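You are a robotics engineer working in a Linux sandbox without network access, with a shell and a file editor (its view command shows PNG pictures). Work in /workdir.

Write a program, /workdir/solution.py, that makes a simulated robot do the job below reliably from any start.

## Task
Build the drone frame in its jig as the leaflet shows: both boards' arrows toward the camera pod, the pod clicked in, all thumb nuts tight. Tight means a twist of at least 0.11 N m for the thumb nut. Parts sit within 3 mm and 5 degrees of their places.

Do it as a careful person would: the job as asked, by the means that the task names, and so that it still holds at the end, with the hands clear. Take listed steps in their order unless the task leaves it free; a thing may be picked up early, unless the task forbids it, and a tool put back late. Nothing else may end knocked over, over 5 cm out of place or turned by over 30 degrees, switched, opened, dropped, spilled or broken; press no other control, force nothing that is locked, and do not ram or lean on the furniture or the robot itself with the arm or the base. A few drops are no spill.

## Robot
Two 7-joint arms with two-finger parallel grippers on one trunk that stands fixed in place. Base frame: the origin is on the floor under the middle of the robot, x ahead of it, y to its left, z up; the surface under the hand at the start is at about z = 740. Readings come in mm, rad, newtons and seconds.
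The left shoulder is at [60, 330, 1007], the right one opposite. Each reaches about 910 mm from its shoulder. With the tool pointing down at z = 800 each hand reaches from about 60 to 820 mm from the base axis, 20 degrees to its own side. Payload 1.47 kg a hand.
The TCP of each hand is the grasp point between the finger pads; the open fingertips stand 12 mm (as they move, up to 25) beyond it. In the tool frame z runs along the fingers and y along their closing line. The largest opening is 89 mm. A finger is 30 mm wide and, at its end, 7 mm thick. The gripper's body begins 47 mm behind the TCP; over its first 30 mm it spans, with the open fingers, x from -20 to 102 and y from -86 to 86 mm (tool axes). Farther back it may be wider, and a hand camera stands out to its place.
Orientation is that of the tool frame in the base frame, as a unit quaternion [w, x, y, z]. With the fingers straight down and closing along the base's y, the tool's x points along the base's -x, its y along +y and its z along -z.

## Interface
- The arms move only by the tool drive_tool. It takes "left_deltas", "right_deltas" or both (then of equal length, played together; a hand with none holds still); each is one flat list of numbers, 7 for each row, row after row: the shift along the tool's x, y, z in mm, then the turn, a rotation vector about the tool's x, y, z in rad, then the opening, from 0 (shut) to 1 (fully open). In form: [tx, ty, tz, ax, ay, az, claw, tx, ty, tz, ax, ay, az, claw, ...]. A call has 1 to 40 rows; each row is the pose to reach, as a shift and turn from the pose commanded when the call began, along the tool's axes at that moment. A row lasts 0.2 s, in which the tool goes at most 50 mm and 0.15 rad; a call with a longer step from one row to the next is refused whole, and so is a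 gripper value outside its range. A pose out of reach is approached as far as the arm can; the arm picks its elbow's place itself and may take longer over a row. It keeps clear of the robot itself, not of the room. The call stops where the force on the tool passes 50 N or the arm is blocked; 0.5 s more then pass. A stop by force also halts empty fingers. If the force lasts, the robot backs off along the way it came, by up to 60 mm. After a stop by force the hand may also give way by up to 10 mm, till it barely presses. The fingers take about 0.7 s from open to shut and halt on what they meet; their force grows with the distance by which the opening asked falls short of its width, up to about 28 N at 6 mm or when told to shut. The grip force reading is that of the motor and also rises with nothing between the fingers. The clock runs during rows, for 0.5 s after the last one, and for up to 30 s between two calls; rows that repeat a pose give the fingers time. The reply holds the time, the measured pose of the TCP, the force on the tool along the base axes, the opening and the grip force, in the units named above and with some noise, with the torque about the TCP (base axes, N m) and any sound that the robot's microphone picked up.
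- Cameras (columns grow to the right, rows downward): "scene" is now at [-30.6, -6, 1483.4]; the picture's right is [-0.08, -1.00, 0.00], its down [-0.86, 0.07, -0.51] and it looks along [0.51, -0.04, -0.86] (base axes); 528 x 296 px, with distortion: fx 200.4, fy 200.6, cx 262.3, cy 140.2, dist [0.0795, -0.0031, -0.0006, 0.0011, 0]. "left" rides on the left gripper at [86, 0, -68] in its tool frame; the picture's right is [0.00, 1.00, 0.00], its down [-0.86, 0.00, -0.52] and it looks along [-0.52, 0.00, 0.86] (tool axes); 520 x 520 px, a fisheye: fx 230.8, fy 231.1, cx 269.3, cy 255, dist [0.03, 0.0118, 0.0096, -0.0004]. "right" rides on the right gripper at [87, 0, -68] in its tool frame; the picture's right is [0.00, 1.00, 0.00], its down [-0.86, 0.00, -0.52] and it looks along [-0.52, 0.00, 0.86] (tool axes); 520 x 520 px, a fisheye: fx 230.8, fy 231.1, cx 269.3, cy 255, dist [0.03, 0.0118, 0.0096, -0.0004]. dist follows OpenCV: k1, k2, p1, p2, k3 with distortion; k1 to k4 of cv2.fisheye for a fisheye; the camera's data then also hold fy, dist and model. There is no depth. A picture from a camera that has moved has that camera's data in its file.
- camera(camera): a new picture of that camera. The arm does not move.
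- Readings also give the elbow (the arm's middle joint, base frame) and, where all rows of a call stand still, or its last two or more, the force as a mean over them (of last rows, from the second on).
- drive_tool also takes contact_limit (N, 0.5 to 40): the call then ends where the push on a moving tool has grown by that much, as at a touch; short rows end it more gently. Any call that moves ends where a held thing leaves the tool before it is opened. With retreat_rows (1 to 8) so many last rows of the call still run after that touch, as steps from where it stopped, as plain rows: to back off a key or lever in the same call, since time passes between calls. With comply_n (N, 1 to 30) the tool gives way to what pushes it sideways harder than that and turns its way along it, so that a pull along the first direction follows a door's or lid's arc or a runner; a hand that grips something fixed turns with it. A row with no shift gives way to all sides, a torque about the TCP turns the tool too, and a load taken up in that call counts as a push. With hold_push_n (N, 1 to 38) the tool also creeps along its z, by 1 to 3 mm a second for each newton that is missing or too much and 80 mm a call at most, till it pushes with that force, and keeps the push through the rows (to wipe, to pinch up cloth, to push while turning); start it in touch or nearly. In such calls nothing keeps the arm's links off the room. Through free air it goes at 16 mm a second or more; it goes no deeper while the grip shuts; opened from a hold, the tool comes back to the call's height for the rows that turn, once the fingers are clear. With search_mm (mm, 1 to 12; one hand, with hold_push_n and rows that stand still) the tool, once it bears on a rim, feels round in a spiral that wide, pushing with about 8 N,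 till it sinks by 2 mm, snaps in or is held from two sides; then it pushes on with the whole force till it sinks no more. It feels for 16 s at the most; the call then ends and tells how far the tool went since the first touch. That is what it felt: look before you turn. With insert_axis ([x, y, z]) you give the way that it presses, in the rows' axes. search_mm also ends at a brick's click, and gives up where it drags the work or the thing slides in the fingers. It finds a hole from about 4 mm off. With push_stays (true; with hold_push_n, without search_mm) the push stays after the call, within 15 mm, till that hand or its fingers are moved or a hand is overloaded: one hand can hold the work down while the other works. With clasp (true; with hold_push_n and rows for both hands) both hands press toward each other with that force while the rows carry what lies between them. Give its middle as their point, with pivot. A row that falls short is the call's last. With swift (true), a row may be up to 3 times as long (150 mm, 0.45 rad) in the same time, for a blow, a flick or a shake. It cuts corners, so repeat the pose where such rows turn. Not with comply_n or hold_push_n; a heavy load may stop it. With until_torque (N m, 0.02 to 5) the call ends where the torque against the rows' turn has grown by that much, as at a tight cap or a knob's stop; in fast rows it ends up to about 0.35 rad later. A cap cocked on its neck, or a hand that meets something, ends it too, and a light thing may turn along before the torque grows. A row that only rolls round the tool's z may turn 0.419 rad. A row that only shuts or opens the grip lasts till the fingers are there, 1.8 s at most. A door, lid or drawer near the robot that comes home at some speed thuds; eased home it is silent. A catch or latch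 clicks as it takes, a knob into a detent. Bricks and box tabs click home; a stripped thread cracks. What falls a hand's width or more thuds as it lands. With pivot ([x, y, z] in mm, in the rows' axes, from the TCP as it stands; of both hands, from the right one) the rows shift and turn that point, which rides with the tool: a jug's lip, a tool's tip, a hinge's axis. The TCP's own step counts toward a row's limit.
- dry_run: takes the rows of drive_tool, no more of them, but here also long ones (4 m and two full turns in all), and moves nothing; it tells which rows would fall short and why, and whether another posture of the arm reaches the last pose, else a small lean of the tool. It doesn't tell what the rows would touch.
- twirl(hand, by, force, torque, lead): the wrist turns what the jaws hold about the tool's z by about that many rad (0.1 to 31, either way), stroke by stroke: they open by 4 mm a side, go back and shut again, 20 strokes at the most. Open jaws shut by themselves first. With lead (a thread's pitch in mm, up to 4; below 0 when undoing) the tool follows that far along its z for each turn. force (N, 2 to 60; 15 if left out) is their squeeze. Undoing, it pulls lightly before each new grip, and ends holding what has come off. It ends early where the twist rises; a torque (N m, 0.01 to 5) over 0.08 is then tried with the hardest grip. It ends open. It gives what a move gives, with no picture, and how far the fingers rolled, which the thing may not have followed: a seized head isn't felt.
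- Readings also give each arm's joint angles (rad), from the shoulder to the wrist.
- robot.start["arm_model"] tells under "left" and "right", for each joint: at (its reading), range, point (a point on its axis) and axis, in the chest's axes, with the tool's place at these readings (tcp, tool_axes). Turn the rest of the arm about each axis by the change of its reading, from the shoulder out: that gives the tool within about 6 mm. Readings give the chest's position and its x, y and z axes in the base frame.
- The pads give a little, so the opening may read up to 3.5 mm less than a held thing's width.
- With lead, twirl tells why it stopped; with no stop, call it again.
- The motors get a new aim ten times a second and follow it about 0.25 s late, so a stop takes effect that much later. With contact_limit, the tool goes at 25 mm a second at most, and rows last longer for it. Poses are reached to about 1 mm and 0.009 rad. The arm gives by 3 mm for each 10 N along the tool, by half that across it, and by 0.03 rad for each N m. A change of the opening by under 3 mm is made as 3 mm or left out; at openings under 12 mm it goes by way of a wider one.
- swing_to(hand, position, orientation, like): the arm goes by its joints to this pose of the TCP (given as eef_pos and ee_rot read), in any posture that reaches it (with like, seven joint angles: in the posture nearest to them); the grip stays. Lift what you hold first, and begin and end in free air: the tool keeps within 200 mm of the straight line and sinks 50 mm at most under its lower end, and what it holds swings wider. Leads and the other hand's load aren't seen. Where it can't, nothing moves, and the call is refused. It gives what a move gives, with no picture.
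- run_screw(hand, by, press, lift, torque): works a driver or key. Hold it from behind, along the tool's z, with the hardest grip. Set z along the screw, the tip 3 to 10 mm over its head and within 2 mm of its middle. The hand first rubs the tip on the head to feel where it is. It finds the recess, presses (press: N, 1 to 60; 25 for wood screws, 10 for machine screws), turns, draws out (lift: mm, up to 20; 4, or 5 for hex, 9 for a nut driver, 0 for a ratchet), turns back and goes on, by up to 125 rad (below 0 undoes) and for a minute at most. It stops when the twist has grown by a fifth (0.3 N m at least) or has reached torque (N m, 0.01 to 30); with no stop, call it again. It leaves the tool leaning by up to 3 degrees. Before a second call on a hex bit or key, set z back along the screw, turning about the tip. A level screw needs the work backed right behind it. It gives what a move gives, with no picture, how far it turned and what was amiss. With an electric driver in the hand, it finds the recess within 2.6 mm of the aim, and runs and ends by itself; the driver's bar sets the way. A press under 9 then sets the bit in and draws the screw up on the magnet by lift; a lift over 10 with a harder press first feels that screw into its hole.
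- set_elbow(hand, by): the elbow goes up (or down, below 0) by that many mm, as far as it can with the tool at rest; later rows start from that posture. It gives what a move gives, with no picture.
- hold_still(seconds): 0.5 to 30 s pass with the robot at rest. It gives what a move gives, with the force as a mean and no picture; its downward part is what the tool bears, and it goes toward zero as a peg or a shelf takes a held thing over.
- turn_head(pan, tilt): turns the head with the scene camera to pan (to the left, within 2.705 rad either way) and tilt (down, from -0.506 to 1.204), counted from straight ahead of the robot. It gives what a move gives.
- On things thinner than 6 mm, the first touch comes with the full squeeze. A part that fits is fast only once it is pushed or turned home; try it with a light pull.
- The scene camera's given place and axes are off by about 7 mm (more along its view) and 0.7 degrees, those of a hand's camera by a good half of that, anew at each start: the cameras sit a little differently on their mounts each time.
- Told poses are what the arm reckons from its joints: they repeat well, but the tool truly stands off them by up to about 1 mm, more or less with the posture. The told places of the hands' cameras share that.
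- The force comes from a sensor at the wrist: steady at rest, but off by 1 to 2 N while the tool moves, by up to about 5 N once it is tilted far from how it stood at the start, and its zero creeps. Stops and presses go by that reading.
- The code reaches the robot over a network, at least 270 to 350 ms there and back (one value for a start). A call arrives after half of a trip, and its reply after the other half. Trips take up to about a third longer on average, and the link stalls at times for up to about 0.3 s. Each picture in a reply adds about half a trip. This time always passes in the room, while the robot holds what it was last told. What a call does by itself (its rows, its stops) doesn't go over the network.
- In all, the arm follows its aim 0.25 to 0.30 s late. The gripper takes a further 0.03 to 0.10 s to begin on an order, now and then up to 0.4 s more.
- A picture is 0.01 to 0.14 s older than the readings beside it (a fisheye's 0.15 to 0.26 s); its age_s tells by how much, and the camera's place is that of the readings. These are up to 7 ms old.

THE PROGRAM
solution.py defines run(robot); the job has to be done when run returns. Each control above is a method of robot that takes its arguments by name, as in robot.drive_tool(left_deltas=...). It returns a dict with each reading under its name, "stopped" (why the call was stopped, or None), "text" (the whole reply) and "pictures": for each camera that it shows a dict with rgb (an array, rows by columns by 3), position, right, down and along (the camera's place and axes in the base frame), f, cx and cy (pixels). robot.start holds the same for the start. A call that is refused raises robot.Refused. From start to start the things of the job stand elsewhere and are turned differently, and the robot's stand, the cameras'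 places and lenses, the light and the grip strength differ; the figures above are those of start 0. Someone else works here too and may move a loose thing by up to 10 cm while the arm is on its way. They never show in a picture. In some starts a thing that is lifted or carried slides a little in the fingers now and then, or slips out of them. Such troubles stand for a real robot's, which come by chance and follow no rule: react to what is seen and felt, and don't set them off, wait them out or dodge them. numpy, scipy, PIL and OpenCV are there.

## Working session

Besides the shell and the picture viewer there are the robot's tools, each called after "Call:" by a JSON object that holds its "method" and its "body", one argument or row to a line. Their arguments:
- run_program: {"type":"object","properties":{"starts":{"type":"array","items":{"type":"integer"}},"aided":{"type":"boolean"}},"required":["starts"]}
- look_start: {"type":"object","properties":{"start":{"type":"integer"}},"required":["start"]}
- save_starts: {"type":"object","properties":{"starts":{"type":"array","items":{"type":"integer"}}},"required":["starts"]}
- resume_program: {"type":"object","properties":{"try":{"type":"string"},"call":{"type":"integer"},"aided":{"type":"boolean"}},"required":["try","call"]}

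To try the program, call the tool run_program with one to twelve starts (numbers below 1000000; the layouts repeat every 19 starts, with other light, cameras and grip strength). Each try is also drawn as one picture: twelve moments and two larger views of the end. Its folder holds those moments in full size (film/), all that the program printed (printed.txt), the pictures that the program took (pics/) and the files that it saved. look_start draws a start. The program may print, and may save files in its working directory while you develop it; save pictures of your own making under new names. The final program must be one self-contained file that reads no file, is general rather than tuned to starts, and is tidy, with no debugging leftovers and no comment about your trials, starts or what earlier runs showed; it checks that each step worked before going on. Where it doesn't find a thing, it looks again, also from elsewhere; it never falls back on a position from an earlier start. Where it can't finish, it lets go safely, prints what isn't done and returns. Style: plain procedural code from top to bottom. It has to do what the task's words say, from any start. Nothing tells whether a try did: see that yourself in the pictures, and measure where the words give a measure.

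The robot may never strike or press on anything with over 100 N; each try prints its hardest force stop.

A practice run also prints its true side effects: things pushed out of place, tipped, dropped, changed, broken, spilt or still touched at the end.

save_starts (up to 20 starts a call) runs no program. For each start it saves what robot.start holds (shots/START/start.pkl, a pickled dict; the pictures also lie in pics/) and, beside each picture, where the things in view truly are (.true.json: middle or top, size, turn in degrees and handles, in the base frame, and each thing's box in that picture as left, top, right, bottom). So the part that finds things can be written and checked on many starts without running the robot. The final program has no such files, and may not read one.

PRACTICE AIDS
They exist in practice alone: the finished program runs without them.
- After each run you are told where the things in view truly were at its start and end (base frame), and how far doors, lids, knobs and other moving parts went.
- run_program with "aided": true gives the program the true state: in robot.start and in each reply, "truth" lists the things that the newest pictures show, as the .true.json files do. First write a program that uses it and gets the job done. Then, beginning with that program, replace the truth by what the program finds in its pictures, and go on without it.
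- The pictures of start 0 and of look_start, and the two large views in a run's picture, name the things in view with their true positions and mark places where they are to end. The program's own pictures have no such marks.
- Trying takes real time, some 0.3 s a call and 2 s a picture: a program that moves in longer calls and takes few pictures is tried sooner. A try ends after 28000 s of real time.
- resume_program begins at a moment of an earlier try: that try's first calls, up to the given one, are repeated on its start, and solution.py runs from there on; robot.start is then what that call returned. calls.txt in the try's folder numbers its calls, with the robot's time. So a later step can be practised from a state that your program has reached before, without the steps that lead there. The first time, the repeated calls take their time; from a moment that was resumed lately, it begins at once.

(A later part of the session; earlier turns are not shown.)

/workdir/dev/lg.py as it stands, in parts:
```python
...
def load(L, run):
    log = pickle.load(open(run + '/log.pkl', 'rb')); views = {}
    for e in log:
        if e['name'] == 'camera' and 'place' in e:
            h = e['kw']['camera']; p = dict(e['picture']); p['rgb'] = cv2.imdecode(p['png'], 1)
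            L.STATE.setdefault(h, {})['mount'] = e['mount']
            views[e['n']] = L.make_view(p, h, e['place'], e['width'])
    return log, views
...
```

```bash
cd /workdir/dev; cat s9_*.py log.py mkexp.sh exp_common.py exp_base.py offline.py nt.sh
```

```text
# ---------------------------------------------------------------- the thumb nuts

STROKE = 5.6                    # the turn of the wrist from near one stop to near the other
LEAD = 0.7 / (2 * np.pi)        # how far a nut sinks for each rad
THREAD = 35.0                   # the turn that takes a nut down to a hair above the top plate
NUT_GAP = 24.0                  # the opening at which the jaws turn freely round a nut
CROSSWISE = (0, 2, 1, 3)


def torque_on(hand):
    return STATE["reading"][hand + "_ft_torque"][2]


def turning_pose(hand, nut, way):
    """The tool's pose round a nut, with the wrist wound back for a stroke that way."""
    return wound(hand, nut[:3, 3] + [0, 0, 4.5 + tip_depth(16)], np.pi + SIDE[hand] * way * STROKE / 2)


def reach_nut(number, way=1):
    """Puts the open jaws round a nut on its bolt. Returns the hand."""
    seat = shifted(KIT["thumb nut"]["seats"][number], (0, 0, -min(STATE["turned"][number], THREAD) * LEAD))
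    hand = min(HANDS, key=lambda hand: apart(STATE[hand]["shoulder"], (STATE["frame"] @ seat)[:3, 3]) + 60 * STATE[hand]["parked"])
    use(hand)
    for attempt in range(4):
        tool = turning_pose(hand, STATE["frame"] @ seat, way)
        fly(hand, viewpoint(hand, tool, attempt) if attempt else raised(tool), NUT_GAP)
        view = look(hand)
        find_frame([view])
        nut = fit([view], SHAPES["thumb nut"], STATE["frame"] @ seat, (1.5, 1.5, 0, 0, 0, 0))
        note('nut', number, hand, nut[:3, 3] - (STATE['frame'] @ seat)[:3, 3], agreement([view], SHAPES['thumb nut'], nut))  # dev
        if agreement([view], SHAPES["thumb nut"], nut)[0] > 0.5:
            tool = turning_pose(hand, nut, way)
            if fly(hand, shifted(tool, (0, 0, 14))) and touch_down(hand, tool, 6) < 2:
                return hand
            rise(hand)
    raise GiveUp("a thumb nut could not be reached on its bolt")


def grip_nut(hand, back):
    """Opens the jaws, winds the wrist back by so much and shuts them on the nut."""
    path = [STATE[hand]["aim"]] + (roll(STATE[hand]["aim"], -back) if back else [])
    drive(hand, path + path[-1:], [NUT_GAP] * len(path) + [0.0])
    if abs(width_of(hand) - 15) > 3:
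        raise GiveUp("a thumb nut was lost from its bolt")


def leave_nut(hand):
    go(hand, STATE[hand]["aim"], NUT_GAP)
    rise(hand)


def turn_nut(number, angle, torque):
    """Turns a nut by angle, stroke by stroke, or until it bears on the plate with that torque. True if it does."""
    way, goal = np.sign(angle), STATE["turned"][number] + angle
    hand, done, resisted = reach_nut(number, way), 0.0, 0
    while way * (goal - STATE["turned"][number]) > 0.1 and resisted < 3:
        grip_nut(hand, way * done)
        stroke, start = way * min(STROKE, abs(goal - STATE["turned"][number])), turn_now(hand)
        free = drive(hand, roll(STATE[hand]["aim"], stroke, sink=stroke * LEAD + (STATE["turned"][number] == 0)), until_torque=torque)
        done = abs(turn_now(hand) - start)
        STATE["turned"][number] += way * done
        resisted = 0 if free else 3 if way > 0 and STATE["turned"][number] > THREAD + 1 else resisted + 1
        if not free: note('  resisted', STATE['turned'][number], torque_on(hand), force_on(hand), STATE['reading']['stopped'])  # dev
    leave_nut(hand)
    return resisted > 0


def tighten_nut(number):
    """Turns a nut on in small steps until the wrist bears the twist of a tight one, with some to spare. True if it does."""
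    hand, twists, done = reach_nut(number), [], 0.0
    zero = np.mean([call("hold_still", seconds=0.5)[hand + "_ft_torque"][2] for _ in range(5)])
    for _ in range(3):
        grip_nut(hand, done)
        for done in np.arange(0.12, STROKE, 0.12):
            drive(hand, roll(STATE[hand]["aim"], 0.12))
            twists.append(torque_on(hand) - zero)
            if len(twists) > 3 and np.mean(twists[-4:]) > max(0.125, 0.19 - 0.002 * len(twists)):
                note('  tight', np.round(np.array(twists) * 100).astype(int), 'zero', zero, STATE['heard'])  # dev
                leave_nut(hand)
                return True
    note('  not tight', np.round(np.array(twists) * 100).astype(int), 'zero', zero)  # dev
    leave_nut(hand)
    return False


def inspect_arm(seat):
    """Looks at the arm on a seat from over its motor. Returns the hand, its grip on the motor, and how far that stands aside."""
    points = obstacles()
    ways = [(grip["cost"] + pose_cost(hand, grasp_pose(STATE["frame"] @ seat, grip), grip["widths"], points) + STATE[hand]["parked"], hand, grip)
            for hand in HANDS for grip in GRIPS["motor arm"] if grip["x"] > 100 and abs(np.sin(grip["yaw"])) < 0.01]
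    cost, hand, grip = min(ways, key=lambda way: way[0])
    use(hand)
    if cost >= NEVER or not fly(hand, raised(grasp_pose(STATE["frame"] @ seat, grip)), OPEN):
        return hand, grip, 0.0
    view = look(hand)
    find_frame([view])
    pivot = STATE["frame"] @ seat @ frame(((OUTER - INNER) / 2, 0, 0))
    pose = fit([view], SHAPES["motor arm"], STATE["frame"] @ seat, (0.6, 0.5, 0, 0, 0, 0.05), (8, 6, 4, 2.5, 1.5), pivot)
    note('arm', round(yaw_of(seat) / DEG), hand, round(grip['yaw'] / DEG), round(grip['lean'] / DEG), cost, carry(inverse(pivot) @ pose, (113.43, 0, 0))[1], agreement([view], SHAPES['motor arm'], pose))  # dev
    return hand, grip, abs(carry(inverse(pivot) @ pose, (113.43, 0, 0))[1]) if agreement([view], SHAPES["motor arm"], pose)[0] > 0.4 else 0.0


def straighten_arm(seat):
    """An arm has play on its bolts: if it stands askew, the jaws shut round its motor where that should be."""
    for _ in range(2):
        hand, grip, offset = inspect_arm(seat)
        if offset < 1.5:
            return
        tool, (width, opening, _) = grasp_pose(STATE["frame"] @ seat, grip), grip["widths"]
        if fly(hand, shifted(tool, (0, 0, 32)), opening) and touch_down(hand, tool, 5) < 3:
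            go(hand, tool, width - 4, rest=1)
            note('  shut', width_of(hand), force_on(hand))  # dev
            go(hand, tool, opening)
        rise(hand)


def tighten_nuts():
    """Runs the nuts down, sets the arms straight while they are free, clamps them lightly, and tightens crosswise."""
    arms, STATE["turned"] = KIT["motor arm"]["seats"], [0.0] * 4
    for number in CROSSWISE:
        if turn_nut(number, THREAD, 0.1) and STATE["turned"][number] < THREAD / 2:
            raise GiveUp("a thumb nut binds before it is down on the plate")
    for attempt in range(3):
        for seat in arms:
            straighten_arm(seat)
        for number in CROSSWISE:
            if not turn_nut(number, 2 * THREAD, 0.06):
                raise GiveUp("a thumb nut does not take hold on its bolt")
        if attempt == 2 or all(inspect_arm(seat)[2] < 3.5 + 0.5 * attempt for seat in arms):
            break
        for number in CROSSWISE:
            turn_nut(number, -3.0, 0.4)
    if not all([tighten_nut(number) for number in CROSSWISE]):
        raise GiveUp("not all thumb nuts could be made tight")


# ---------------------------------------------------------------- the job

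def build():
    STATE["jig"] = find_jig()
    for hand in HANDS[::-1]:
        use(hand)
        views = study_jig(hand)
        STATE["frame"] = STATE["jig"]
        find_frame(views)
        survey(hand, 0)
    for kind in KIT:
        attempt = 0
        while missing(kind):
            before = missing(kind)
            mount_one(kind, attempt)
            attempt = attempt + 1 if missing(kind) == before else 0
            if attempt > 8:
                raise GiveUp("a %s could not be put on" % kind)
    keep(what='built', state={k: v for k, v in STATE.items() if k not in ('robot', 'reading', 'held')})  # dev
    tighten_nuts()


def withdraw():
    """Sets down what a hand still holds where it was taken, and takes both hands clear."""
    plan, STATE["held"] = STATE["held"], None
    if plan and fly(plan["hand"], shifted(plan["tool"], (0, 0, HOVER))):
        touch_down(plan["hand"], plan["tool"], 6)
    for hand in HANDS:
        if not STATE[hand]["parked"]:
            go(hand, STATE[hand]["aim"], max(STATE[hand]["opening"], width_of(hand) + 8))
            rise(hand)
            park(hand)


def run(robot):
    begin(robot)
    try:
        build()
        print("Done: the frame is built and its nuts are tight.")
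    except (GiveUp, robot.Refused) as reason:
        print("Not done:", reason)
        print("Not on the frame:", ", ".join("%d %s" % (missing(kind), kind) for kind in KIT if missing(kind)) or "nothing")
    keep(what='end', state={k: v for k, v in STATE.items() if k not in ('robot', 'reading', 'held')})  # dev
    withdraw()


import pickle as _pickle, time as _time
np.set_printoptions(precision=2, suppress=True, linewidth=200)
_LOG = []
_NOTES = open('notes.txt', 'w')
class _Logged:
    def __init__(self, robot):
        self._r = robot; self.start = robot.start; self.Refused = robot.Refused; self.n = 0
    def __getattr__(self, name):
        def f(**kw):
            import sys
            fr = sys._getframe(1); stack = []
            while fr is not None and len(stack) < 9:
                stack.append(fr.f_code.co_name); fr = fr.f_back
            t0 = _time.time()
            try:
                r = getattr(self._r, name)(**kw)
            except self._r.Refused as e:
                _LOG.append(dict(name=name, kw=kw, refused=str(e), stack=stack)); raise
            self.n += 1
            e = dict(name=name, kw=kw, stack=stack, n=self.n, real=_time.time() - t0, wall=_time.time(), reply={k: v for k, v in r.items() if k != 'pictures'})
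            if name == 'camera':
                h = kw['camera']; p = dict(r['pictures'][h])
                p['png'] = cv2.imencode('.png', np.ascontiguousarray(p.pop('rgb')), [cv2.IMWRITE_PNG_COMPRESSION, 1])[1]
                e['picture'] = p
                if h in STATE:
                    e['place'] = tool_pose(h)[:3, 3]; e['width'] = width_of(h); e['mount'] = STATE[h]['mount'].copy()
                    e['jig'] = STATE.get('jig')
            _LOG.append(e)
            return r
        return f
def note(*a):
    r = STATE.get('robot')
    def f(x):
        if isinstance(x, tuple): return '(' + ' '.join(str(f(y)) for y in x) + ')'
        return np.round(x, 2) if isinstance(x, (float, np.floating, np.ndarray)) else x
    print('[%s %.0fs]' % (getattr(r, 'n', '?'), STATE['reading'].get('t', 0)), *[f(x) for x in a], file=_NOTES, flush=True)
def keep(**kw):
    _LOG.append(dict(name='keep', n=STATE['robot'].n, **kw))
def pp(T):
    return '(%.1f %.1f %.1f | %.1f t%.1f)' % (*T[:3, 3], np.degrees(yaw_of(T)), np.degrees(tilt_of(T)))
_run = run
def run(robot):
    t = _time.time()
    try:
        _run(_Logged(robot))
    finally:
        _pickle.dump(_LOG, open('log.pkl', 'wb'))
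        print('real %.0f s, began %s' % (_time.time() - t, _time.strftime('%H:%M:%S', _time.gmtime(t))))
cd /workdir; cat dev/s[0-9]_*.py > dev/body.py; cat dev/body.py dev/exp.py dev/log.py > solution.py; cat dev/body.py dev/offline.py > dev/lib.py


def setup0(robot):
    begin(robot)
    STATE['left']['mount'] = MOUNT @ twist([-1.936, 3.015, -0.365, .00196, .00643, -.00352])
    STATE['right']['mount'] = MOUNT @ twist([3.292, -2.504, 7.12, -.00305, -.00335, .00205])
def rep(h, tag='', ref=None):
    r = STATE['reading']; T = tool_pose(h)
    extra = r['text'].split('head pan')[-1].split('\n', 1)[1:]
    note(tag, 'pos', T[:3, 3] if ref is None else T[:3, 3] - ref[:3, 3], 'F', r[h + '_contact_force'], 'M', r[h + '_ft_torque'], 'w', width_of(h), 'g', r[h + '_grip_force'], '|', ' / '.join(extra).replace('\n', ' / '), '|' , [l for l in r['text'].split('\n') if 'sound' in l or 'heard' in l])
def turn_to(h, target, via_yaw=None, **kw):
    if via_yaw is not None:
        mid = tool_at((STATE[h]['aim'][:3, 3] + target[:3, 3]) / 2, via_yaw); go(h, mid, **kw)
    go(h, target, **kw)
def pick0(h, kind, guess, grip, opening, squeeze, spread=(3, 3, 3, .01, .01, .1)):
    g = guess @ grip
    go(h, shifted(g, (0, 0, 90)), opening=60); v1 = look(h)
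    go(h, shifted(g, (0, 0, 45))); v2 = look(h)
    P = fit([v1, v2], SHAPES[kind], guess, spread); note(kind, pp(P), agreement([v1, v2], SHAPES[kind], P))
    P = frame(P[:3, 3], yaw_of(P))
    g = P @ grip
    go(h, shifted(g, (0, 0, 15)), opening=opening, rest=2); settle(h, shifted(g, (0, 0, 15)))
    go(h, g, step=5, contact_limit=6, rest=1); rep(h, 'down', g)
    go(h, STATE[h]['aim'], opening=squeeze, rest=2); rep(h, 'shut', g)
    held = inverse(tool_pose(h)) @ P
    go(h, shifted(g, (0, 0, 20)), step=10); go(h, shifted(g, (0, 0, 90)), step=30); rep(h, 'up', g)
    v = look(h)
    H = fit([v], SHAPES[kind], v['tool'] @ held, [1, 1, .3, .005, .01, .02])
    note('in hand', untwist(inverse(v['tool'] @ held) @ H) * [1, 1, 1, 1e3, 1e3, 1e3], agreement([v], SHAPES[kind], H))
    return inverse(v['tool']) @ H
def rehold(h, kind, held):
    v = look(h)
    H = fit([v], SHAPES[kind], v['tool'] @ held, [1, 1, .3, .005, .01, .02])
    J = fit([v], SHAPES['jig'], STATE[h]['jig'], [1, 1, .2, 0, 0, .01])
    note('in hand', untwist(inverse(v['tool'] @ held) @ H) * [1, 1, 1, 1e3, 1e3, 1e3], agreement([v], SHAPES[kind], H), 'jig', pp(J))
    return inverse(v['tool']) @ H
def jig0(h, yaws):
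    vs = []
    for yaw in yaws:
        go(h, tool_at((430, 0, 850), yaw * DEG)); vs.append(look(h))
    J = fit(vs, SHAPES['jig'], frame((430, 0, 753), np.pi / 2), [3, 3, 3, 0, 0, .05])
    B = fit(vs, SHAPES['bottom plate'], J, [3, 3, 0, 0, 0, .05])
    note('jig', pp(J), pp(B)); STATE[h]['jig'] = J
    return J

YAW = {'left': 0.0, 'right': 0.0}
def fly(h, place, yaw, opening=None, step=45):
    a = STATE[h]['aim']; y0 = YAW[h]; place = np.array(place, float)
    n = int(max(1, np.ceil(np.linalg.norm(place - a[:3, 3]) / step), np.ceil(abs(yaw - y0) / 0.14)))
    path = [tool_at(a[:3, 3] + (place - a[:3, 3]) * i / n, y0 + (yaw - y0) * i / n) for i in range(1, n + 1)]
    for i in range(0, n, 20):
        drive(h, path[i:i + 20], opening)
    YAW[h] = yaw
def near(yaw, ref):
    return ref + wrap(yaw - ref)
def tyaw(T):
    return yaw_of(T @ FLIP)
def pick1(h, kind, guess, grip, opening, ref, squeeze=0, spread=(3, 3, 3, .01, .01, .1)):
    g = guess @ grip; y = near(tyaw(g), ref * DEG)
    fly(h, [g[0, 3], g[1, 3], 865], y, 70); v1 = look(h)
    fly(h, g[:3, 3] + [0, 0, 50], y); v2 = look(h)
    P = fit([v1, v2], SHAPES[kind], guess, spread); note(kind, pp(P), agreement([v1, v2], SHAPES[kind], P))
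    P = frame(P[:3, 3], yaw_of(P)); g = P @ grip
    go(h, shifted(g, (0, 0, 12)), opening=opening, rest=2)
    go(h, g, step=5, contact_limit=6, rest=1); rep(h, 'down', g)
    go(h, STATE[h]['aim'], opening=squeeze); rep(h, 'shut', g)
    held = inverse(tool_pose(h)) @ P
    drive(h, line(g, shifted(g, (0, 0, 16)), 8) + line(shifted(g, (0, 0, 16)), frame((0, 0, 865 - g[2, 3])) @ g, 30))
    rep(h, 'up', g)
    if width_of(h) < 3: raise SystemError('lost')
    v = look(h)
    sp = np.array([1, 1, .3, .005, .01, .02]) * (np.array(spread) > 0)
    H = fit([v], SHAPES[kind], v['tool'] @ held, sp)
    note('in hand', untwist(inverse(v['tool'] @ held) @ H) * [1, 1, 1, 1e3, 1e3, 1e3], agreement([v], SHAPES[kind], H))
    return inverse(v['tool']) @ H
def place1(h, kind, held, seat, ref, clear, opening, stop=0.5, push=False):
    goal = seat @ inverse(held); y = near(tyaw(goal), ref * DEG)
    fly(h, [goal[0, 3], goal[1, 3], 865], y, step=35)
    go(h, shifted(goal, (0, 0, clear + 3)), step=20)
    v = look(h); H = fit([v], SHAPES[kind], v['tool'] @ held, [1, 1, .3, .005, .01, .02])
    note('over', untwist(inverse(v['tool'] @ held) @ H) * [1, 1, 1, 1e3, 1e3, 1e3], agreement([v], SHAPES[kind], H)); rep(h, 'over', goal)
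    if width_of(h) < 3: raise SystemError('lost')
    go(h, shifted(goal, (0, 0, stop)), step=4, contact_limit=12, rest=1); rep(h, 'in', goal)
    if tool_pose(h)[2, 3] - goal[2, 3] > stop + 2.5 and not push and opening is not None:
        drive(h, [STATE[h]['aim']] * 4, hold_push_n=8, search_mm=3); rep(h, 'search', goal)
    if push:
        go(h, STATE[h]['aim'], rest=10, hold_push_n=15); rep(h, 'push 15', goal)
        go(h, STATE[h]['aim'], rest=10, hold_push_n=30); rep(h, 'push 30', goal)
    if opening is None:
        return goal
    go(h, STATE[h]['aim'], opening=opening); rep(h, 'open', goal)
    go(h, shifted(goal, (0, 0, 865 - goal[2, 3])), step=20)
    v = look(h); P = fit([v], SHAPES[kind], seat, [2, 2, .3, .003, .003, .05]); note('seated', untwist(inverse(seat) @ P) * [1, 1, 1, 1e3, 1e3, 1e3], agreement([v], SHAPES[kind], P))

def probe(h, top, offsets, depth=8, limit=3):
    for dx, dy, da in offsets:
        T = frame(top[:3, 3] + [dx, dy, 0], da * DEG) @ frame(-top[:3, 3]) @ top
        go(h, T, step=10, rest=1)
        ok = go(h, shifted(T, (0, 0, -depth)), step=2, contact_limit=limit, rest=1)
        p = tool_pose(h); d = p @ inverse(top)
        note('probe', (dx, dy, da), 'IN ' if ok else 'hit', p[:3, 3] - top[:3, 3], 'yaw', np.degrees(yaw_of(d)), 'F', force_on(h), 'M', STATE['reading'][h + '_ft_torque'])
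        go(h, T, step=10)

np.set_printoptions(precision=2, suppress=True, linewidth=200)
def note(*a):
    print(*[np.round(x, 2) if isinstance(x, (float, np.floating, np.ndarray)) else x for x in a])
def keep(**kw):
    pass
def pp(T):
    return '(%.1f %.1f %.1f | %.1f t%.1f)' % (*T[:3, 3], np.degrees(yaw_of(T)), np.degrees(tilt_of(T)))
#!/bin/sh
# usage: nt.sh run from_call to_call
awk -v a=${2:-0} -v b=${3:-99999} '{n=substr($1,2)+0} n>=a && n<=b' /workdir/runs/$1/notes.txt | sed -E 's/^\[([0-9]+) [0-9]+s\]/\1/; s/ +/ /g; s/\[ /[/g; s/ \]/]/g; s/-0\.([ ]|\])/0\1/g; s/([0-9]\.[0-9])[0-9]([ ]|\])/\1\2/g' | grep -v "survey\|calibrate" | cut -c1-${4:-170}
```

```bash
cd /workdir/dev; for r in 022_start51 022_start52 022_start54; do echo == $r; grep -A6 "tight\|resisted" ../runs/$r/notes.txt | grep -v "^--\|frame\| arm \|shut" | sed -E 's/ +/ /g' | cut -c1-330; cat ../runs/$r/printed.txt | tail -30 | cut -c1-220; done; cat t40.py
```

```text
== 022_start51
[658 1210s] resisted 37.72 -0.02 [-0.2 -0.7 0.8] stopped in row 8 (left hand): the torque grew by the amount asked; the commanded pose is now the measured one
[663 1217s] nut 2 left [-0.19 0.34 0. ] (0.98 53)
[667 1225s] resisted 37.89 -0.01 [ 0.5 -0.9 0.7] stopped in row 9 (left hand): the torque grew by the amount asked; the commanded pose is now the measured one
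[672 1232s] nut 1 left [ 0.34 -0.05 0. ] (0.85 53)
[676 1240s] resisted 37.61 0.05 [ 0.6 -0.8 1. ] stopped in row 7 (left hand): the torque grew by the amount asked; the commanded pose is now the measured one
[681 1247s] nut 3 left [-0.19 0.35 0. ] (0.96 53)
[685 1255s] resisted 38.32 -0.01 [-1. -1.1 0.7] stopped in row 10 (left hand): the torque grew by the amount asked; the commanded pose is now the measured one
[724 1310s] tight [ 3 5 4 1 1 8 10 11 15 18 20 21] zero 0.03 snap
[729 1317s] nut 2 left [-0.38 0.37 0. ] (0.96 53)
[748 1340s] tight [10 13 16 10 7 0 3 15 13 22 21] zero 0.03 snap
[753 1347s] nut 1 left [0.14 0.17 0. ] (0.89 53)
[771 1369s] tight [ 0 -2 3 6 10 10 14 14 23 21] zero 0.05 snap
[776 1376s] nut 3 left [-0.41 0.57 0. ] (1.0 53)
[794 1399s] tight [-2 2 5 10 10 13 16 19 18 15] zero 0.05 snap
Done: the frame is built and its nuts are tight.
real 3679 s, began 12:41:48
== 022_start52
[492 896s] resisted 28.57 -0.05 [1.1 0.8 0.9] stopped in row 3 (right hand): the torque grew by the amount asked; the commanded pose is now the measured one
[494 901s] resisted 31.06 -0.02 [0.5 0.7 0.6] stopped in row 8 (right hand): the torque grew by the amount asked; the commanded pose is now the measured one
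[501 915s] nut 1 right [ 1.51 -0.04 0. ] (0.7 54)
[513 959s] resisted 24.78 -0.03 [0.1 0. 0.6] stopped in row 8 (right hand): the torque grew by the amount asked; the commanded pose is now the measured one
[515 964s] resisted 27.23 -0.05 [0. 0.4 0.7] stopped in row 8 (right hand): the torque grew by the amount asked; the commanded pose is now the measured one
[517 972s] resisted 32.82 -0.08 [ 0.6 -0.1 0.5] stopped in row 14 (right hand): the torque grew by the amount asked; the commanded pose is now the measured one
[522 981s] nut 3 right [-0.22 0.85 0. ] (0.92 53)
[593 1131s] resisted 37.76 -0.03 [1.1 0.8 0.1] stopped in row 9 (right hand): the torque grew by the amount asked; the commanded pose is now the measured one
[598 1138s] nut 2 right [-0.48 -0.17 0. ] (0.94 53)
[602 1145s] resisted 35.46 0.0 [0.7 0.1 1.1] stopped in row 3 (right hand): the torque grew by the amount asked; the commanded pose is now the measured one
[604 1150s] resisted 35.98 0.0 [1.5 0.7 0.7] stopped in row 3 (right hand): the torque grew by the amount asked; the commanded pose is now the measured one
[606 1154s] resisted 36.55 -0.01 [0.9 0.9 1.9] stopped in row 3 (right hand): the torque grew by the amount asked; the commanded pose is now the measured one
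[611 1161s] nut 1 right [0.68 0.61 0. ] (0.53 53)
[615 1171s] resisted 38.08 -0.05 [0.4 0.6 0.5] stopped in row 14 (right hand): the torque grew by the amount asked; the commanded pose is now the measured one
[620 1180s] nut 3 right [0.13 0.06 0. ] (0.92 53)
[624 1188s] resisted 37.95 -0.03 [1. 1. 0.5] stopped in row 9 (right hand): the torque grew by the amount asked; the commanded pose is now the measured one
[661 1241s] tight [ 6 9 14 7 0 7 14 14 20 23] zero -0.02 snap
[666 1248s] nut 2 right [-0.45 -0.13 0. ] (0.92 53)
[724 1318s] tight [-1 0 -1 2 2 2 4 5 4 7 6 8 10 13 13 14 14 8 4 -2 13 17 6 4 3 5 22 13 5 4 6 7 8 6 6 7 7 7 12 8 4 -3 8 11 7 5 25 10 16] zero -0.01 snap
[729 1324s] nut 1 right [ 0.92 -0.25 0. ] (0.57 53)
[779 1382s] tight [ 0 0 0 4 0 1 2 2 1 4 3 3 17 10 6 4 -3 2 6 5 4 5 6 5 3 3 3 11 6 8 9 7 7 10 6 8 8 9 4 20 17 12] zero -0.01 snap
[784 1391s] nut 3 right [-0.11 0.07 0. ] (0.96 53)
[807 1419s] tight [ 2 1 4 6 8 14 14 17 13 6 2 4 15 26 22] zero -0.01 snap
[812 1429s] not arrived right (390.0 -500.1 967.1 | 30.0 t0.0) (387.7 -499.2 967.8 | 29.5 t0.1) [ 0.46 -0.51 -0.82 2.36 -0.4 1.18 -0.65]
Done: the frame is built and its nuts are tight.
real 5251 s, began 12:41:44
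== 022_start54
[587 1064s] resisted 27.93 -0.01 [-0.3 -0.7 0. ] stopped in row 14 (right hand): the torque grew by the amount asked; the commanded pose is now the measured one
[589 1072s] resisted 30.52 0.01 [-0.3 -0.2 0.2] stopped in row 8 (right hand): the torque grew by the amount asked; the commanded pose is now the measured one
[591 1078s] resisted 33.03 0.02 [-0.3 -0.3 0.4] stopped in row 8 (right hand): the torque grew by the amount asked; the commanded pose is now the measured one
[596 1086s] nut 3 right [-0.68 -0.09 0. ] (0.92 53)
[665 1234s] resisted 38.21 -0.05 [-1.2 -0.5 1.1] stopped in row 10 (right hand): the torque grew by the amount asked; the commanded pose is now the measured one
[670 1241s] nut 2 right [-0.41 -0.06 0. ] (1.0 53)
[674 1250s] resisted 37.93 -0.04 [-0.5 -0.7 0.7] stopped in row 8 (right hand): the torque grew by the amount asked; the commanded pose is now the measured one
[679 1258s] nut 1 right [0.53 0.46 0. ] (0.94 53)
[683 1268s] resisted 38.34 0.0 [-1. 0. 0.5] stopped in row 14 (right hand): the torque grew by the amount asked; the commanded pose is now the measured one
[688 1276s] nut 3 right [ 0.24 -0.33 0. ] (0.92 53)
[692 1284s] resisted 37.69 -0.02 [0. 0.8 0.5] stopped in row 9 (right hand): the torque grew by the amount asked; the commanded pose is now the measured one
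[747 1356s] tight [ 7 7 9 15 14 16 20 16 8 10 3 -5 6 19 17 13 7 3 -2 9 21 14 12 8 -1 -4 18 20 12 8] zero 0.02 snap
[752 1364s] nut 2 right [-0.61 -0.06 0. ] (0.94 53)
[773 1390s] tight [ 7 8 14 10 13 10 8 2 -5 12 17 19 19] zero 0.02 snap
[778 1396s] nut 1 right [0.35 0.34 0. ] (0.92 53)
[815 1440s] tight [ 3 5 9 8 14 16 19 9 9 2 -2 16 19 19 9 11 2 0 3 23 14 15 -1 2 -4 14 18 17 9] zero 0.01 snap
[820 1447s] nut 3 right [ 0.12 -0.32 0. ] (0.96 53)
[838 1470s] tight [ 6 4 -1 7 7 12 12 22 23 17] zero -0.01 snap
Done: the frame is built and its nuts are tight.
real 4525 s, began 12:41:48
import pickle, sys, numpy as np
import cv2
rows=[]
for run in sys.argv[1:]:
    log=pickle.load(open('/workdir/runs/'+run+'/log.pkl','rb')); cur=None
    tot={}
    for e in log:
        if 'reply' in e:
            k=[s for s in e['stack'] if s in('tighten_nut','turn_nut','straighten_arm','mount_one','survey','study_jig')]; k=k[0] if k else '-'
            tot[k]=tot.get(k,0)+e['real']
        if 'reply' in e and e['name']=='drive_tool' and 'tighten_nut' in e['stack'][:4]:
            h='left' if 'left_deltas' in e['kw'] else 'right'; r=e['reply']
            if e['stack'][2]=='grip_nut': cur=[]; rows.append((run,e['n'],cur))
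            if e['stack'][2] in('grip_nut','tighten_nut'): cur.append([r[h+'_ft_torque'][2],r[h+'_gripper_width'],*r[h+'_contact_force'],r[h+'_grip_force']])
    print(run,{k:round(v) for k,v in tot.items()})
W,H=440,190; im=np.full((H*((len(rows)+3)//4),W*4,3),255,np.uint8)
for i,(run,n,c) in enumerate(rows):
    c=np.array(c); x0,y0=i%4*W+10,i//4*H+130
    for v,col in((0,(0,0,0)),(.11,(200,200,200)),(.2,(200,200,200))): cv2.line(im,(x0,int(y0-v*450)),(x0+420,int(y0-v*450)),col,1)
    for ys,col in ((c[:,0]*450,(0,0,255)),((c[:,1]-15.5)*35,(255,0,0)),(np.hypot(c[:,2],c[:,3])*5,(0,160,0))):
        cv2.polylines(im,[np.c_[x0+9*np.arange(len(c)),y0-ys].astype(np.int32)],False,col,1,cv2.LINE_AA)
    cv2.putText(im,'%s %d g%.0f'%(run[-2:],n,c[:,5].mean()),(x0,y0-115),0,.5,(0,0,0))
cv2.imwrite('/workdir/tmp/a.png',im)
```

```bash
cd /workdir; ls runs/022_start52; ls runs/022_start52/film; ls runs/022_start52/pics | head; cat runs/022_start52/*.txt | grep -i "nut" | head -30 | cut -c1-260
```

```text
calls.txt
film
film.png
log.pkl
notes.txt
pics
printed.txt
solution.py
00_0s.png
01_36s.png
02_99s.png
03_160s.png
04_226s.png
05_347s.png
06_482s.png
07_738s.png
08_864s.png
09_1012s.png
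10_1247s.png
11_1430s.png
000_left.json
000_left.png
000_right.json
000_right.png
000_scene.json
000_scene.png
006_right.json
006_right.png
010_right.json
010_right.png
[367 629s] take thumb nut right (368.0 -188.7 741.4 | 90.0 t0.0) x 0 yaw 0 lean 0 cost 0.36 
[389 662s] take thumb nut right (348.5 -307.2 739.8 | 180.0 t0.0) x 0 yaw 0 lean 0 cost 0.45 
[412 706s] take thumb nut right (451.6 -436.5 739.3 | 90.0 t0.0) x 0 yaw 0 lean 0 cost 0.36 
[435 747s] take thumb nut right (491.3 -224.2 745.9 | 90.0 t0.0) x -10.5 yaw 0 lean 0 cost 1.71 
[457 779s] nut 0 right [ 0.17 -0.1   0.  ] (0.72 53)
[478 846s] nut 2 right [-0.25 -0.35  0.  ] (1.0 53)
[501 915s] nut 1 right [ 1.51 -0.04  0.  ] (0.7 54)
[522 981s] nut 3 right [-0.22  0.85  0.  ] (0.92 53)
[589 1123s] nut 0 right [2.03 0.57 0.  ] (0.7 53)
[598 1138s] nut 2 right [-0.48 -0.17  0.  ] (0.94 53)
[611 1161s] nut 1 right [0.68 0.61 0.  ] (0.53 53)
[620 1180s] nut 3 right [0.13 0.06 0.  ] (0.92 53)
[643 1218s] nut 0 right [1.62 0.47 0.  ] (0.64 53)
[666 1248s] nut 2 right [-0.45 -0.13  0.  ] (0.92 53)
[729 1324s] nut 1 right [ 0.92 -0.25  0.  ] (0.57 53)
[784 1391s] nut 3 right [-0.11  0.07  0.  ] (0.96 53)
Done: the frame is built and its nuts are tight.
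```

```bash
cd /workdir/dev; cat > t41.py <<'E'
import pickle, sys, numpy as np
np.set_printoptions(precision=2, suppress=True, linewidth=200)
log=pickle.load(open('/workdir/runs/'+sys.argv[1]+'/log.pkl','rb'))
a,b=int(sys.argv[2]),int(sys.argv[3])
for e in log:
    if 'reply' in e and a<=e['n']<=b and e['name']=='drive_tool':
        h='left' if 'left_deltas' in e['kw'] else 'right'; r=e['reply']
        print(e['n'],e['stack'][2][:9],np.array(r[h+'_eef_pos']),'F',np.array(r[h+'_contact_force']),'M',np.array(r[h+'_ft_torque']),'w',r[h+'_gripper_width'],'g',r[h+'_grip_force'],'j7 %.2f'%r[h+'_joint angles'][6])
E
python3 t41.py 022_start52 667 724; grep -l twirl ../runs/*/solution.py
```

```text
667 <genexpr> [563.8 -81.8 835.4] F [1.  0.6 0.5] M [-0.08  0.19 -0.02] w 24.1 g 0.2 j7 -2.75
668 go [564.  -82.4 821.1] F [0.9 0.7 0.6] M [-0.1   0.19 -0.01] w 24.1 g 0.2 j7 -2.77
674 grip_nut [564.1 -82.2 821.3] F [1.1 0.6 0.4] M [-0.07  0.2  -0.01] w 15.1 g 28.0 j7 -2.77
675 tighten_n [564.1 -82.4 821.3] F [0.9 1.1 0.4] M [-0.13  0.19 -0.02] w 15.1 g 28.3 j7 -2.65
676 tighten_n [564.1 -82.6 821.3] F [0.7 0.7 0.6] M [-0.12  0.15 -0.01] w 15.1 g 27.4 j7 -2.54
677 tighten_n [564.2 -82.5 821.2] F [ 0.3 -1.   0.6] M [-0.12  0.16 -0.02] w 15.1 g 27.4 j7 -2.43
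678 tighten_n [564.2 -82.7 821.2] F [-0.2 -2.   1. ] M [-0.05  0.12  0.01] w 15.1 g 27.6 j7 -2.31
679 tighten_n [564.2 -82.8 821.2] F [ 0.1 -2.1  0.7] M [-0.05  0.16  0.01] w 15.1 g 27.6 j7 -2.20
680 tighten_n [564.2 -82.8 821.2] F [ 0.2 -1.9  1. ] M [-0.11  0.18  0.01] w 15.1 g 28.1 j7 -2.09
681 tighten_n [564.3 -83.1 821.4] F [-0.2 -1.8  0.8] M [-0.11  0.14  0.03] w 15.1 g 27.9 j7 -1.98
682 tighten_n [564.1 -83.1 821.4] F [ 0.1 -2.3  0.8] M [-0.06  0.16  0.04] w 15.1 g 27.7 j7 -1.87
683 tighten_n [564.  -83.2 821.4] F [-0.3 -2.   1. ] M [-0.09  0.16  0.03] w 15.1 g 28.1 j7 -1.75
684 tighten_n [563.9 -83.3 821.4] F [-0.2 -2.1  0.8] M [-0.11  0.14  0.06] w 15.1 g 27.3 j7 -1.64
685 tighten_n [563.8 -83.4 821.4] F [-0.7 -1.9  1.3] M [-0.15  0.18  0.05] w 15.1 g 28.1 j7 -1.54
686 tighten_n [563.5 -83.4 821.3] F [-0.5 -2.3  0.9] M [-0.12  0.16  0.07] w 15.1 g 28.1 j7 -1.43
687 tighten_n [564.  -83.3 821.2] F [-0.9 -2.2  0.8] M [-0.16  0.21  0.09] w 15.1 g 27.7 j7 -1.32
688 tighten_n [563.8 -83.3 821.2] F [-0.1 -1.9  0.6] M [-0.17  0.25  0.12] w 15.1 g 27.2 j7 -1.21
689 tighten_n [563.6 -83.1 821.2] F [-0.7 -2.7  1.3] M [-0.15  0.12  0.12] w 15.5 g 27.7 j7 -1.09
690 tighten_n [563.6 -83.  821.2] F [-0.6 -2.   1.1] M [-0.14  0.2   0.13] w 15.5 g 28.4 j7 -0.98
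691 tighten_n [563.8 -82.3 821.2] F [-1.5 -2.   1.5] M [-0.2   0.2   0.13] w 15.5 g 27.3 j7 -0.87
692 tighten_n [563.9 -81.8 821.2] F [0.8 1.  0.5] M [-0.08  0.15  0.07] w 15.5 g 27.9 j7 -0.76
693 tighten_n [563.8 -82.  821.2] F [0.7 0.5 0.3] M [-0.04  0.16  0.03] w 15.5 g 28.3 j7 -0.65
694 tighten_n [563.9 -82.  821.2] F [0.8 0.9 0.4] M [-0.1   0.17 -0.03] w 15.1 g 27.8 j7 -0.53
695 tighten_n [563.8 -82.  821.2] F [1.  0.9 0.4] M [-0.11  0.18  0.12] w 14.4 g 28.0 j7 -0.44
696 tighten_n [563.6 -82.1 821.2] F [0.5 0.6 0.5] M [-0.09  0.18  0.16] w 14.8 g 28.0 j7 -0.34
697 tighten_n [563.6 -82.1 821.1] F [0.3 0.5 1.2] M [-0.08  0.19  0.05] w 14.8 g 27.9 j7 -0.21
698 tighten_n [563.6 -82.1 821.1] F [0.6 0.8 0.5] M [-0.06  0.2   0.03] w 14.8 g 28.0 j7 -0.10
699 tighten_n [563.7 -82.1 821.1] F [ 0.9 -0.1  0.4] M [-0.06  0.18  0.02] w 14.8 g 28.0 j7 0.01
700 tighten_n [563.7 -82.2 821.1] F [0.8 0.3 0.5] M [-0.06  0.18  0.04] w 14.8 g 28.0 j7 0.12
701 tighten_n [563.7 -82.4 821.1] F [0.8 0.  1.1] M [-0.11  0.19  0.21] w 15.1 g 28.1 j7 0.23
702 tighten_n [563.7 -82.5 821.1] F [0.5 0.4 0.9] M [-0.08  0.15  0.12] w 15.5 g 27.8 j7 0.34
703 tighten_n [563.6 -82.6 821. ] F [0.9 0.6 0.7] M [-0.1   0.2   0.04] w 15.5 g 27.4 j7 0.46
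704 tighten_n [563.6 -82.7 821. ] F [0.6 0.2 0.6] M [-0.11  0.19  0.03] w 15.5 g 28.1 j7 0.57
705 tighten_n [563.6 -82.8 821. ] F [-0.1 -1.2  1. ] M [-0.09  0.18  0.05] w 15.5 g 28.0 j7 0.68
706 tighten_n [563.6 -82.8 821. ] F [-0.4 -1.5  1.1] M [-0.1   0.16  0.06] w 15.5 g 28.1 j7 0.79
707 tighten_n [563.5 -82.6 821. ] F [ 0.3 -1.8  1. ] M [-0.12  0.18  0.07] w 15.5 g 28.0 j7 0.89
708 tighten_n [563.5 -82.6 821. ] F [ 0.  -1.8  0.8] M [-0.08  0.16  0.05] w 15.5 g 28.3 j7 1.00
709 tighten_n [563.5 -82.7 821. ] F [ 0.1 -2.6  0.8] M [-0.07  0.16  0.05] w 15.5 g 27.8 j7 1.11
710 tighten_n [563.4 -82.7 820.9] F [-0.1 -2.   1.4] M [-0.07  0.19  0.06] w 15.5 g 27.7 j7 1.22
711 tighten_n [563.4 -82.7 820.9] F [-0.1 -2.2  1.4] M [-0.11  0.19  0.06] w 15.5 g 27.9 j7 1.33
712 tighten_n [563.9 -82.6 820.9] F [ 0.2 -1.7  1. ] M [-0.13  0.15  0.06] w 15.5 g 27.3 j7 1.44
713 tighten_n [563.8 -82.3 821. ] F [-0.3 -1.8  1.9] M [-0.13  0.22  0.11] w 15.5 g 28.6 j7 1.55
714 tighten_n [563.7 -81.8 821.1] F [0.8 0.9 0.7] M [-0.1   0.11  0.07] w 15.5 g 27.8 j7 1.66
715 tighten_n [563.7 -82.  821.1] F [0.3 0.9 0.6] M [-0.07  0.19  0.03] w 15.5 g 28.0 j7 1.76
716 tighten_n [563.7 -82.3 820.9] F [1.2 0.7 0.8] M [-0.09  0.21 -0.04] w 14.8 g 28.0 j7 1.87
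717 tighten_n [563.6 -82.6 820.9] F [0.5 0.6 0.6] M [-0.1   0.22  0.07] w 14.8 g 27.7 j7 1.98
718 tighten_n [563.6 -82.3 820.9] F [ 0.7 -0.7  0.7] M [-0.1  0.2  0.1] w 14.8 g 27.8 j7 2.09
719 tighten_n [563.9 -82.2 820.9] F [-1.   0.3  1.1] M [-0.13  0.27  0.06] w 14.4 g 27.7 j7 2.20
720 tighten_n [563.9 -82.2 820.9] F [0.6 0.6 0.8] M [-0.1   0.22  0.04] w 14.4 g 27.6 j7 2.31
721 grip_nut [563.6 -82.  821.4] F [0.4 0.  1.6] M [-0.09  0.27  0.02] w 14.8 g 28.0 j7 -2.75
722 tighten_n [563.4 -81.9 821.4] F [0.2 0.6 0.8] M [-0.09  0.23  0.24] w 14.8 g 27.7 j7 -2.65
723 tighten_n [564.3 -82.4 821.4] F [0.7 0.1 0.7] M [0.03 0.14 0.09] w 15.5 g 27.3 j7 -2.54
724 tighten_n [564.4 -82.6 821.3] F [0.9 0.1 0.4] M [-0.03  0.18  0.15] w 15.5 g 27.6 j7 -2.43
../runs/012_start0/solution.py
../runs/013_start0/solution.py
../runs/020_start41/solution.py
../runs/020_start42/solution.py
../runs/020_start44/solution.py
../runs/020_start49/solution.py
```

```bash
cd /workdir; ls runs | head -70 | tr '\n' ' '; echo; for r in 012_start0 013_start0; do echo == $r; grep -n "twirl" runs/$r/solution.py | cut -c1-200; cat runs/$r/printed.txt runs/$r/notes.txt 2>/dev/null | sed -E 's/ +/ /g' | cut -c1-330 | tail -32; done
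```

```text
002_start1 003_start0 004_start0 005_start0 006_start0 007_start0 008_start0 009_start0 010_start0 011_start0 012_start0 013_start0 014_start10 014_start15 014_start5 014_start8 015_start20 015_start21 015_start23 015_start25 015_start26 015_start28 015_start30 015_start31 015_start32 015_start35 015_start36 015_start37 016_start0 016_start14 016_start3 017_start38 017_start39 017_start43 017_start48 018_start38 018_start40 019_start38 019_start39 019_start43 019_start48 020_start41 020_start42 020_start44 020_start49 021_start45 021_start46 021_start47 021_start50 022_start51 022_start52 022_start53 022_start54 
== 012_start0
613:        r = call('twirl', hand=h, by=6.28, lead=0.7, torque=0.16, force=15)
615:        rep(h, 'twirl', seat); note('yaw', np.degrees(tyaw(tool_pose(h))))
left_ft_torque: [0.0, -0.03, -0.01]
left_gripper_width: 64.5
left_grip_force: 0.1
left_joint angles: [-2.15, 0.805, 2.152, 2.429, -0.679, 1.307, -1.178]
left_elbow: [-8.1, 514.0, 1230.8]
right_eef_pos: [464.3, -13.8, 835.3]
right_ee_rot: [0.003, 0.7, 0.714, 0.025]
right_contact_force: [0.2, -0.1, 0.2]
right_mean force: [0.05, -0.11, 0.2]
right_ft_torque: [0.04, 0.03, 0.03]
right_gripper_width: 0.0
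right_grip_force: 21.5
right_joint angles: [0.66, 0.286, 0.005, 2.096, -0.003, 0.709, -0.923]
right_elbow: [164.9, -248.0, 1272.9]
chest position: [0.1, -0.0, 1006.9]
chest axes: [[1.0, 0.0, 0.0], [0.0, 1.0, 0.0], [0.0, 0.0, 1.0]]
head pan, tilt: [-0.084, 1.033]
stops so far: 2, the hardest at 50 N
fingers rolled: 0.0
strokes: 0
stopped: the jaws are shut, and hold nothing
[4 459s] nut [0. 0. 2.] (np.float64(0.0), 0)
[6 464s] twirl pos [ 0.12 20.09 41.8 ] F [0.1, -0.2, 0.2] M [0.05, 0.01, 0.03] w 0.0 g 22.1 | stops so far: 2, the hardest at 50 N / fingers rolled: 0.0 / strokes: 0 / stopped: the jaws are shut, and hold nothing | []
[6 464s] yaw -88.83
[9 466s] nut [0. 0. 2.] (np.float64(0.0), 0)
[11 470s] twirl pos [ 0.52 19.89 41.7 ] F [0.2, -0.2, 0.3] M [0.06, 0.04, 0.02] w 0.0 g 21.5 | stops so far: 2, the hardest at 50 N / fingers rolled: 0.0 / strokes: 0 / stopped: the jaws are shut, and hold nothing | []
[11 470s] yaw -88.83
[14 473s] nut [0. 0. 2.] (np.float64(0.0), 0)
[16 477s] twirl pos [ 0.62 19.69 41.7 ] F [0.3, -0.1, 0.3] M [0.03, 0.05, 0.03] w 0.0 g 21.4 | stops so far: 2, the hardest at 50 N / fingers rolled: 0.0 / strokes: 0 / stopped: the jaws are shut, and hold nothing | []
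[16 477s] yaw -88.83
[19 480s] nut [0. 0. 2.] (np.float64(0.0), 0)
real 34 s
== 013_start0
633:            r = call('twirl', hand=h, by=6.28 if a == 225 else 20, lead=lead, **kw)
635:            rep(h, 'twirl', goal); note('yaw', np.degrees(tyaw(tool_pose(h))))
[205 548s] nut [-0.08 0.15 0.01] (np.float64(0.8888888888888888), 54)
[207 569s] twirl pos [0.7 0.93 1.38] F [0.1, -0.1, 0.1] M [0.03, 0.02, 0.02] w 22.9 g 0.2 | fingers rolled: 6.283 / strokes: 3 | []
[207 569s] yaw 68.97
[210 571s] nut [ 0.21 -0. 3.36] (np.float64(1.0), 54)
[212 600s] twirl pos [-0.1 0.53 1.28] F [0.3, -0.1, 0.1] M [0.03, 0.05, 0.02] w 22.9 g 0.0 | fingers rolled: 6.283 / strokes: 3 | []
[212 600s] yaw 68.49
[215 602s] nut [-0.53 0.25 1.87] (np.float64(0.9629629629629629), 54)
[217 632s] twirl pos [ 0.2 -0.37 1.08] F [0.4, -0.4, 0.2] M [0.07, 0.07, 0.02] w 22.9 g 0.1 | fingers rolled: 6.283 / strokes: 3 | []
[217 632s] yaw 68.65
[220 634s] nut [-0.28 0.02 -0.03] (np.float64(0.9814814814814815), 54)
[222 648s] twirl pos [-0.1 -0.27 1.28] F [0.4, -0.2, 0.0] M [0.05, 0.06, 0.02] w 22.9 g 0.0 | fingers rolled: 0.017 / strokes: 2 / stopped: the twist at the wrist rose to the torque asked for | []
[222 648s] yaw 53.59
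[225 650s] nut [-0.15 0.03 0.08] (np.float64(0.9629629629629629), 54)
[233 661s] thumb nut (406.2 -342.7 745.0 | -90.0 t0.0) (np.float64(1.0), 107)
[235 665s] down pos [ 18.23 104.82 65.77] F [0.3, 0.2, 0.1] M [-0.01, 0.05, 0.03] w 28.5 g 0.1 | | []
[236 667s] shut pos [ 18.23 104.92 65.77] F [0.4, 0.1, 0.0] M [0.01, 0.06, 0.02] w 0.0 g 20.9 | | []
[237 669s] up pos [ 19.53 105.72 158.77] F [0.2, -0.1, 0.2] M [0.02, 0.03, 0.01] w 0.0 g 21.0 | | []
real 1577 s
Traceback (most recent call last):
 File "solution.py", line 685, in run
 _run(_Logged(robot))
 ~~~~^^^^^^^^^^^^^^^^
 File "solution.py", line 629, in run
 held = pick1(h, 'thumb nut', frame(p, -90 * DEG), tool_at((0, 0, 2 + tip_depth(16)), 0), 28, -90, spread=(3, 3, 1, 0, 0, 0))
 File "solution.py", line 573, in pick1
 if width_of(h) < 3: raise SystemError('lost')
 ^^^^^^^^^^^^^^^^^^^^^^^^^
SystemError: lost
```

```bash
cd /workdir; for r in 020_start41 020_start42 020_start44 020_start49 021_start45 021_start46 021_start47 021_start50; do echo == $r; grep  "tight\|twirl\|resisted" runs/$r/notes.txt | sed -E 's/ +/ /g; s/\((right|left) hand\).*//' | cut -c1-230; done; grep -n -B8 -A12 twirl runs/020_start41/solution.py | head -60
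```

```text
== 020_start41
== 020_start42
[614 1171s] twirl None 2] right_mean force: [-1.11, 0.38, 0.25] right_ft_torque: [-0.03, -0.19, -0.01] right_gripper_width: 24.4 right_grip_force: 0.0 right_joint angles: [0.871, 0.578, -0.398, 1.73, 0.284, 0.881, 2.403] right_elb
[615 1245s] twirl the twist at the wrist rose to the torque asked for 0.05, -0.19, 0.0] right_gripper_width: 24.1 right_grip_force: 0.0 right_joint angles: [0.478, 0.534, 0.066, 1.751, -0.051, 0.845, 0.564] right_elbow: [231.0, -2
== 020_start44
[579 1078s] twirl None 5] right_mean force: [-1.62, -1.31, -0.5] right_ft_torque: [0.23, -0.21, 0.0] right_gripper_width: 24.1 right_grip_force: 0.0 right_joint angles: [0.272, -0.426, -0.672, 2.365, -0.284, 1.134, 2.302] right_el
[580 1145s] twirl None 0.5] right_mean force: [-1.47, -1.6, -0.65] right_ft_torque: [0.29, -0.23, 0.0] right_gripper_width: 24.1 right_grip_force: 0.0 right_joint angles: [0.271, -0.426, -0.668, 2.365, -0.283, 1.133, 2.3] right_el
[581 1165s] twirl the twist at the wrist rose to the torque asked for : [0.3, -0.19, 0.0] right_gripper_width: 24.1 right_grip_force: 0.0 right_joint angles: [0.269, -0.424, -0.668, 2.365, -0.283, 1.133, 2.3] right_elbow: [-11.9, 
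== 020_start49
== 021_start45
[680 1291s] tight [-0.06 0.07 0.07 0.08 0.12 0.12 0.18 0.17 0.23] zero -0.01
[701 1320s] tight [0.01 0.16 0.15 0.17 0.17 0.15 0.14 0.09] zero -0.0
[724 1350s] tight [-0.03 0.06 0.03 -0.04 0.06 0.06 0.08 0.13 0.17 0.18] zero -0.0
[742 1374s] tight [-0.03 0.09 0.09 0.17 0.21] zero -0.01
== 021_start46
[608 1173s] tight [-0.01 0.08 0.1 0.14 0.16 0.21] zero -0.0
[627 1199s] tight [0.01 0.08 0.12 0.16 0.16 0.22] zero 0.0
[651 1231s] tight [-0.01 0.06 0.09 0.07 0.02 -0.05 0.12 0.14 0.19 0.13 0.23] zero 0.0
[674 1262s] tight [0. 0.02 0.05 0.04 0.06 0.12 0.13 0.13 0.17 0.26] zero 0.01
== 021_start47
[624 1218s] not tight [-0.01 0.06 0.12 0.15 0.17 0.15 0.18] zero -0.02
[628 1227s] tight [-0.09 0.17 0.23] zero -0.02
[648 1253s] tight [-0.05 0.1 0.06 0.13 0.14 0.2 0.2 ] zero -0.01
[665 1277s] tight [0.04 0.16 0.17 0.2 ] zero -0.02
[693 1345s] tight [-0.04 0.07 0.09 0.17 0.15 0.18 0.21] zero -0.02
== 021_start50
[596 1152s] tight [-0.02 0.04 0.08 0.09 0.11 0.13 0.2 0.17] zero 0.0
[616 1179s] tight [-0.01 0.08 0.08 0.14 0.13 0.17 0.18] zero 0.01
[637 1207s] tight [-0.06 0.05 0.07 0.08 0.12 0.14 0.2 0.21] zero 0.01
[662 1256s] tight [-0.05 0.06 0.07 0.09 0.13 0.13 0.2 0.25] zero 0.0
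1492-    pose = fit([view], SHAPES['thumb nut'], target, (0.6, 0.6, 1, 0, 0, 0))
1493-    note('nut', number, hand, pose[:3, 3] - target[:3, 3], agreement([view], SHAPES['thumb nut'], pose))
1494-    tool = wound(hand, (*(pose[:2, 3] + target[:2, 3]) / 2, STATE['frame'][2, 3] + 45.5 + tip_depth(16)), first)
1495-    fly(hand, shifted(tool, (0, 0, 14)))
1496-    note('short', touch_down(hand, tool, 6))
1497-    total = 0
1498-    if number == 2:
1499-        for k in range(3):
1500:            r = call('twirl', hand=hand, by=31, lead=0.7, torque=0.16)
1501:            note('twirl', r['stopped'], r['text'][-400:].replace('\n', ' '), pp(tool_pose(hand)))
1502-            if r['stopped'] or 'twist' in r['text']: break
1503-        STATE[hand].update(aim=tool_pose(hand), samples=1)
1504-        go(hand, STATE[hand]['aim'], 24); rise(hand); fly(hand, raised(tool)); fly(hand, shifted(tool, (0, 0, 14))); touch_down(hand, shifted(tool, (0, 0, -1.5)), 6)
1505-        go(hand, STATE[hand]['aim'], 0.0); steps(hand, first, mz(hand), 0.3, 12, 0.03)
1506-        go(hand, STATE[hand]['aim'], 24); rise(hand)
1507-        return
1508-    for stroke in range(9):
1509-        go(hand, tool, 0.0); m0 = mz(hand); f0 = force_on(hand)
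1510-        if stroke < 4 or number == 1:
1511-            ok = drive(hand, roll(tool, 5.6, sink=0.62 + (stroke == 0)), until_torque=0.06)
1512-            note('stroke', stroke, ok, 'w', width_of(hand), round(m0, 3), round(mz(hand), 3), f0, force_on(hand), STATE['reading']['stopped'], STATE['heard'][-30:])
1513-        else:
```

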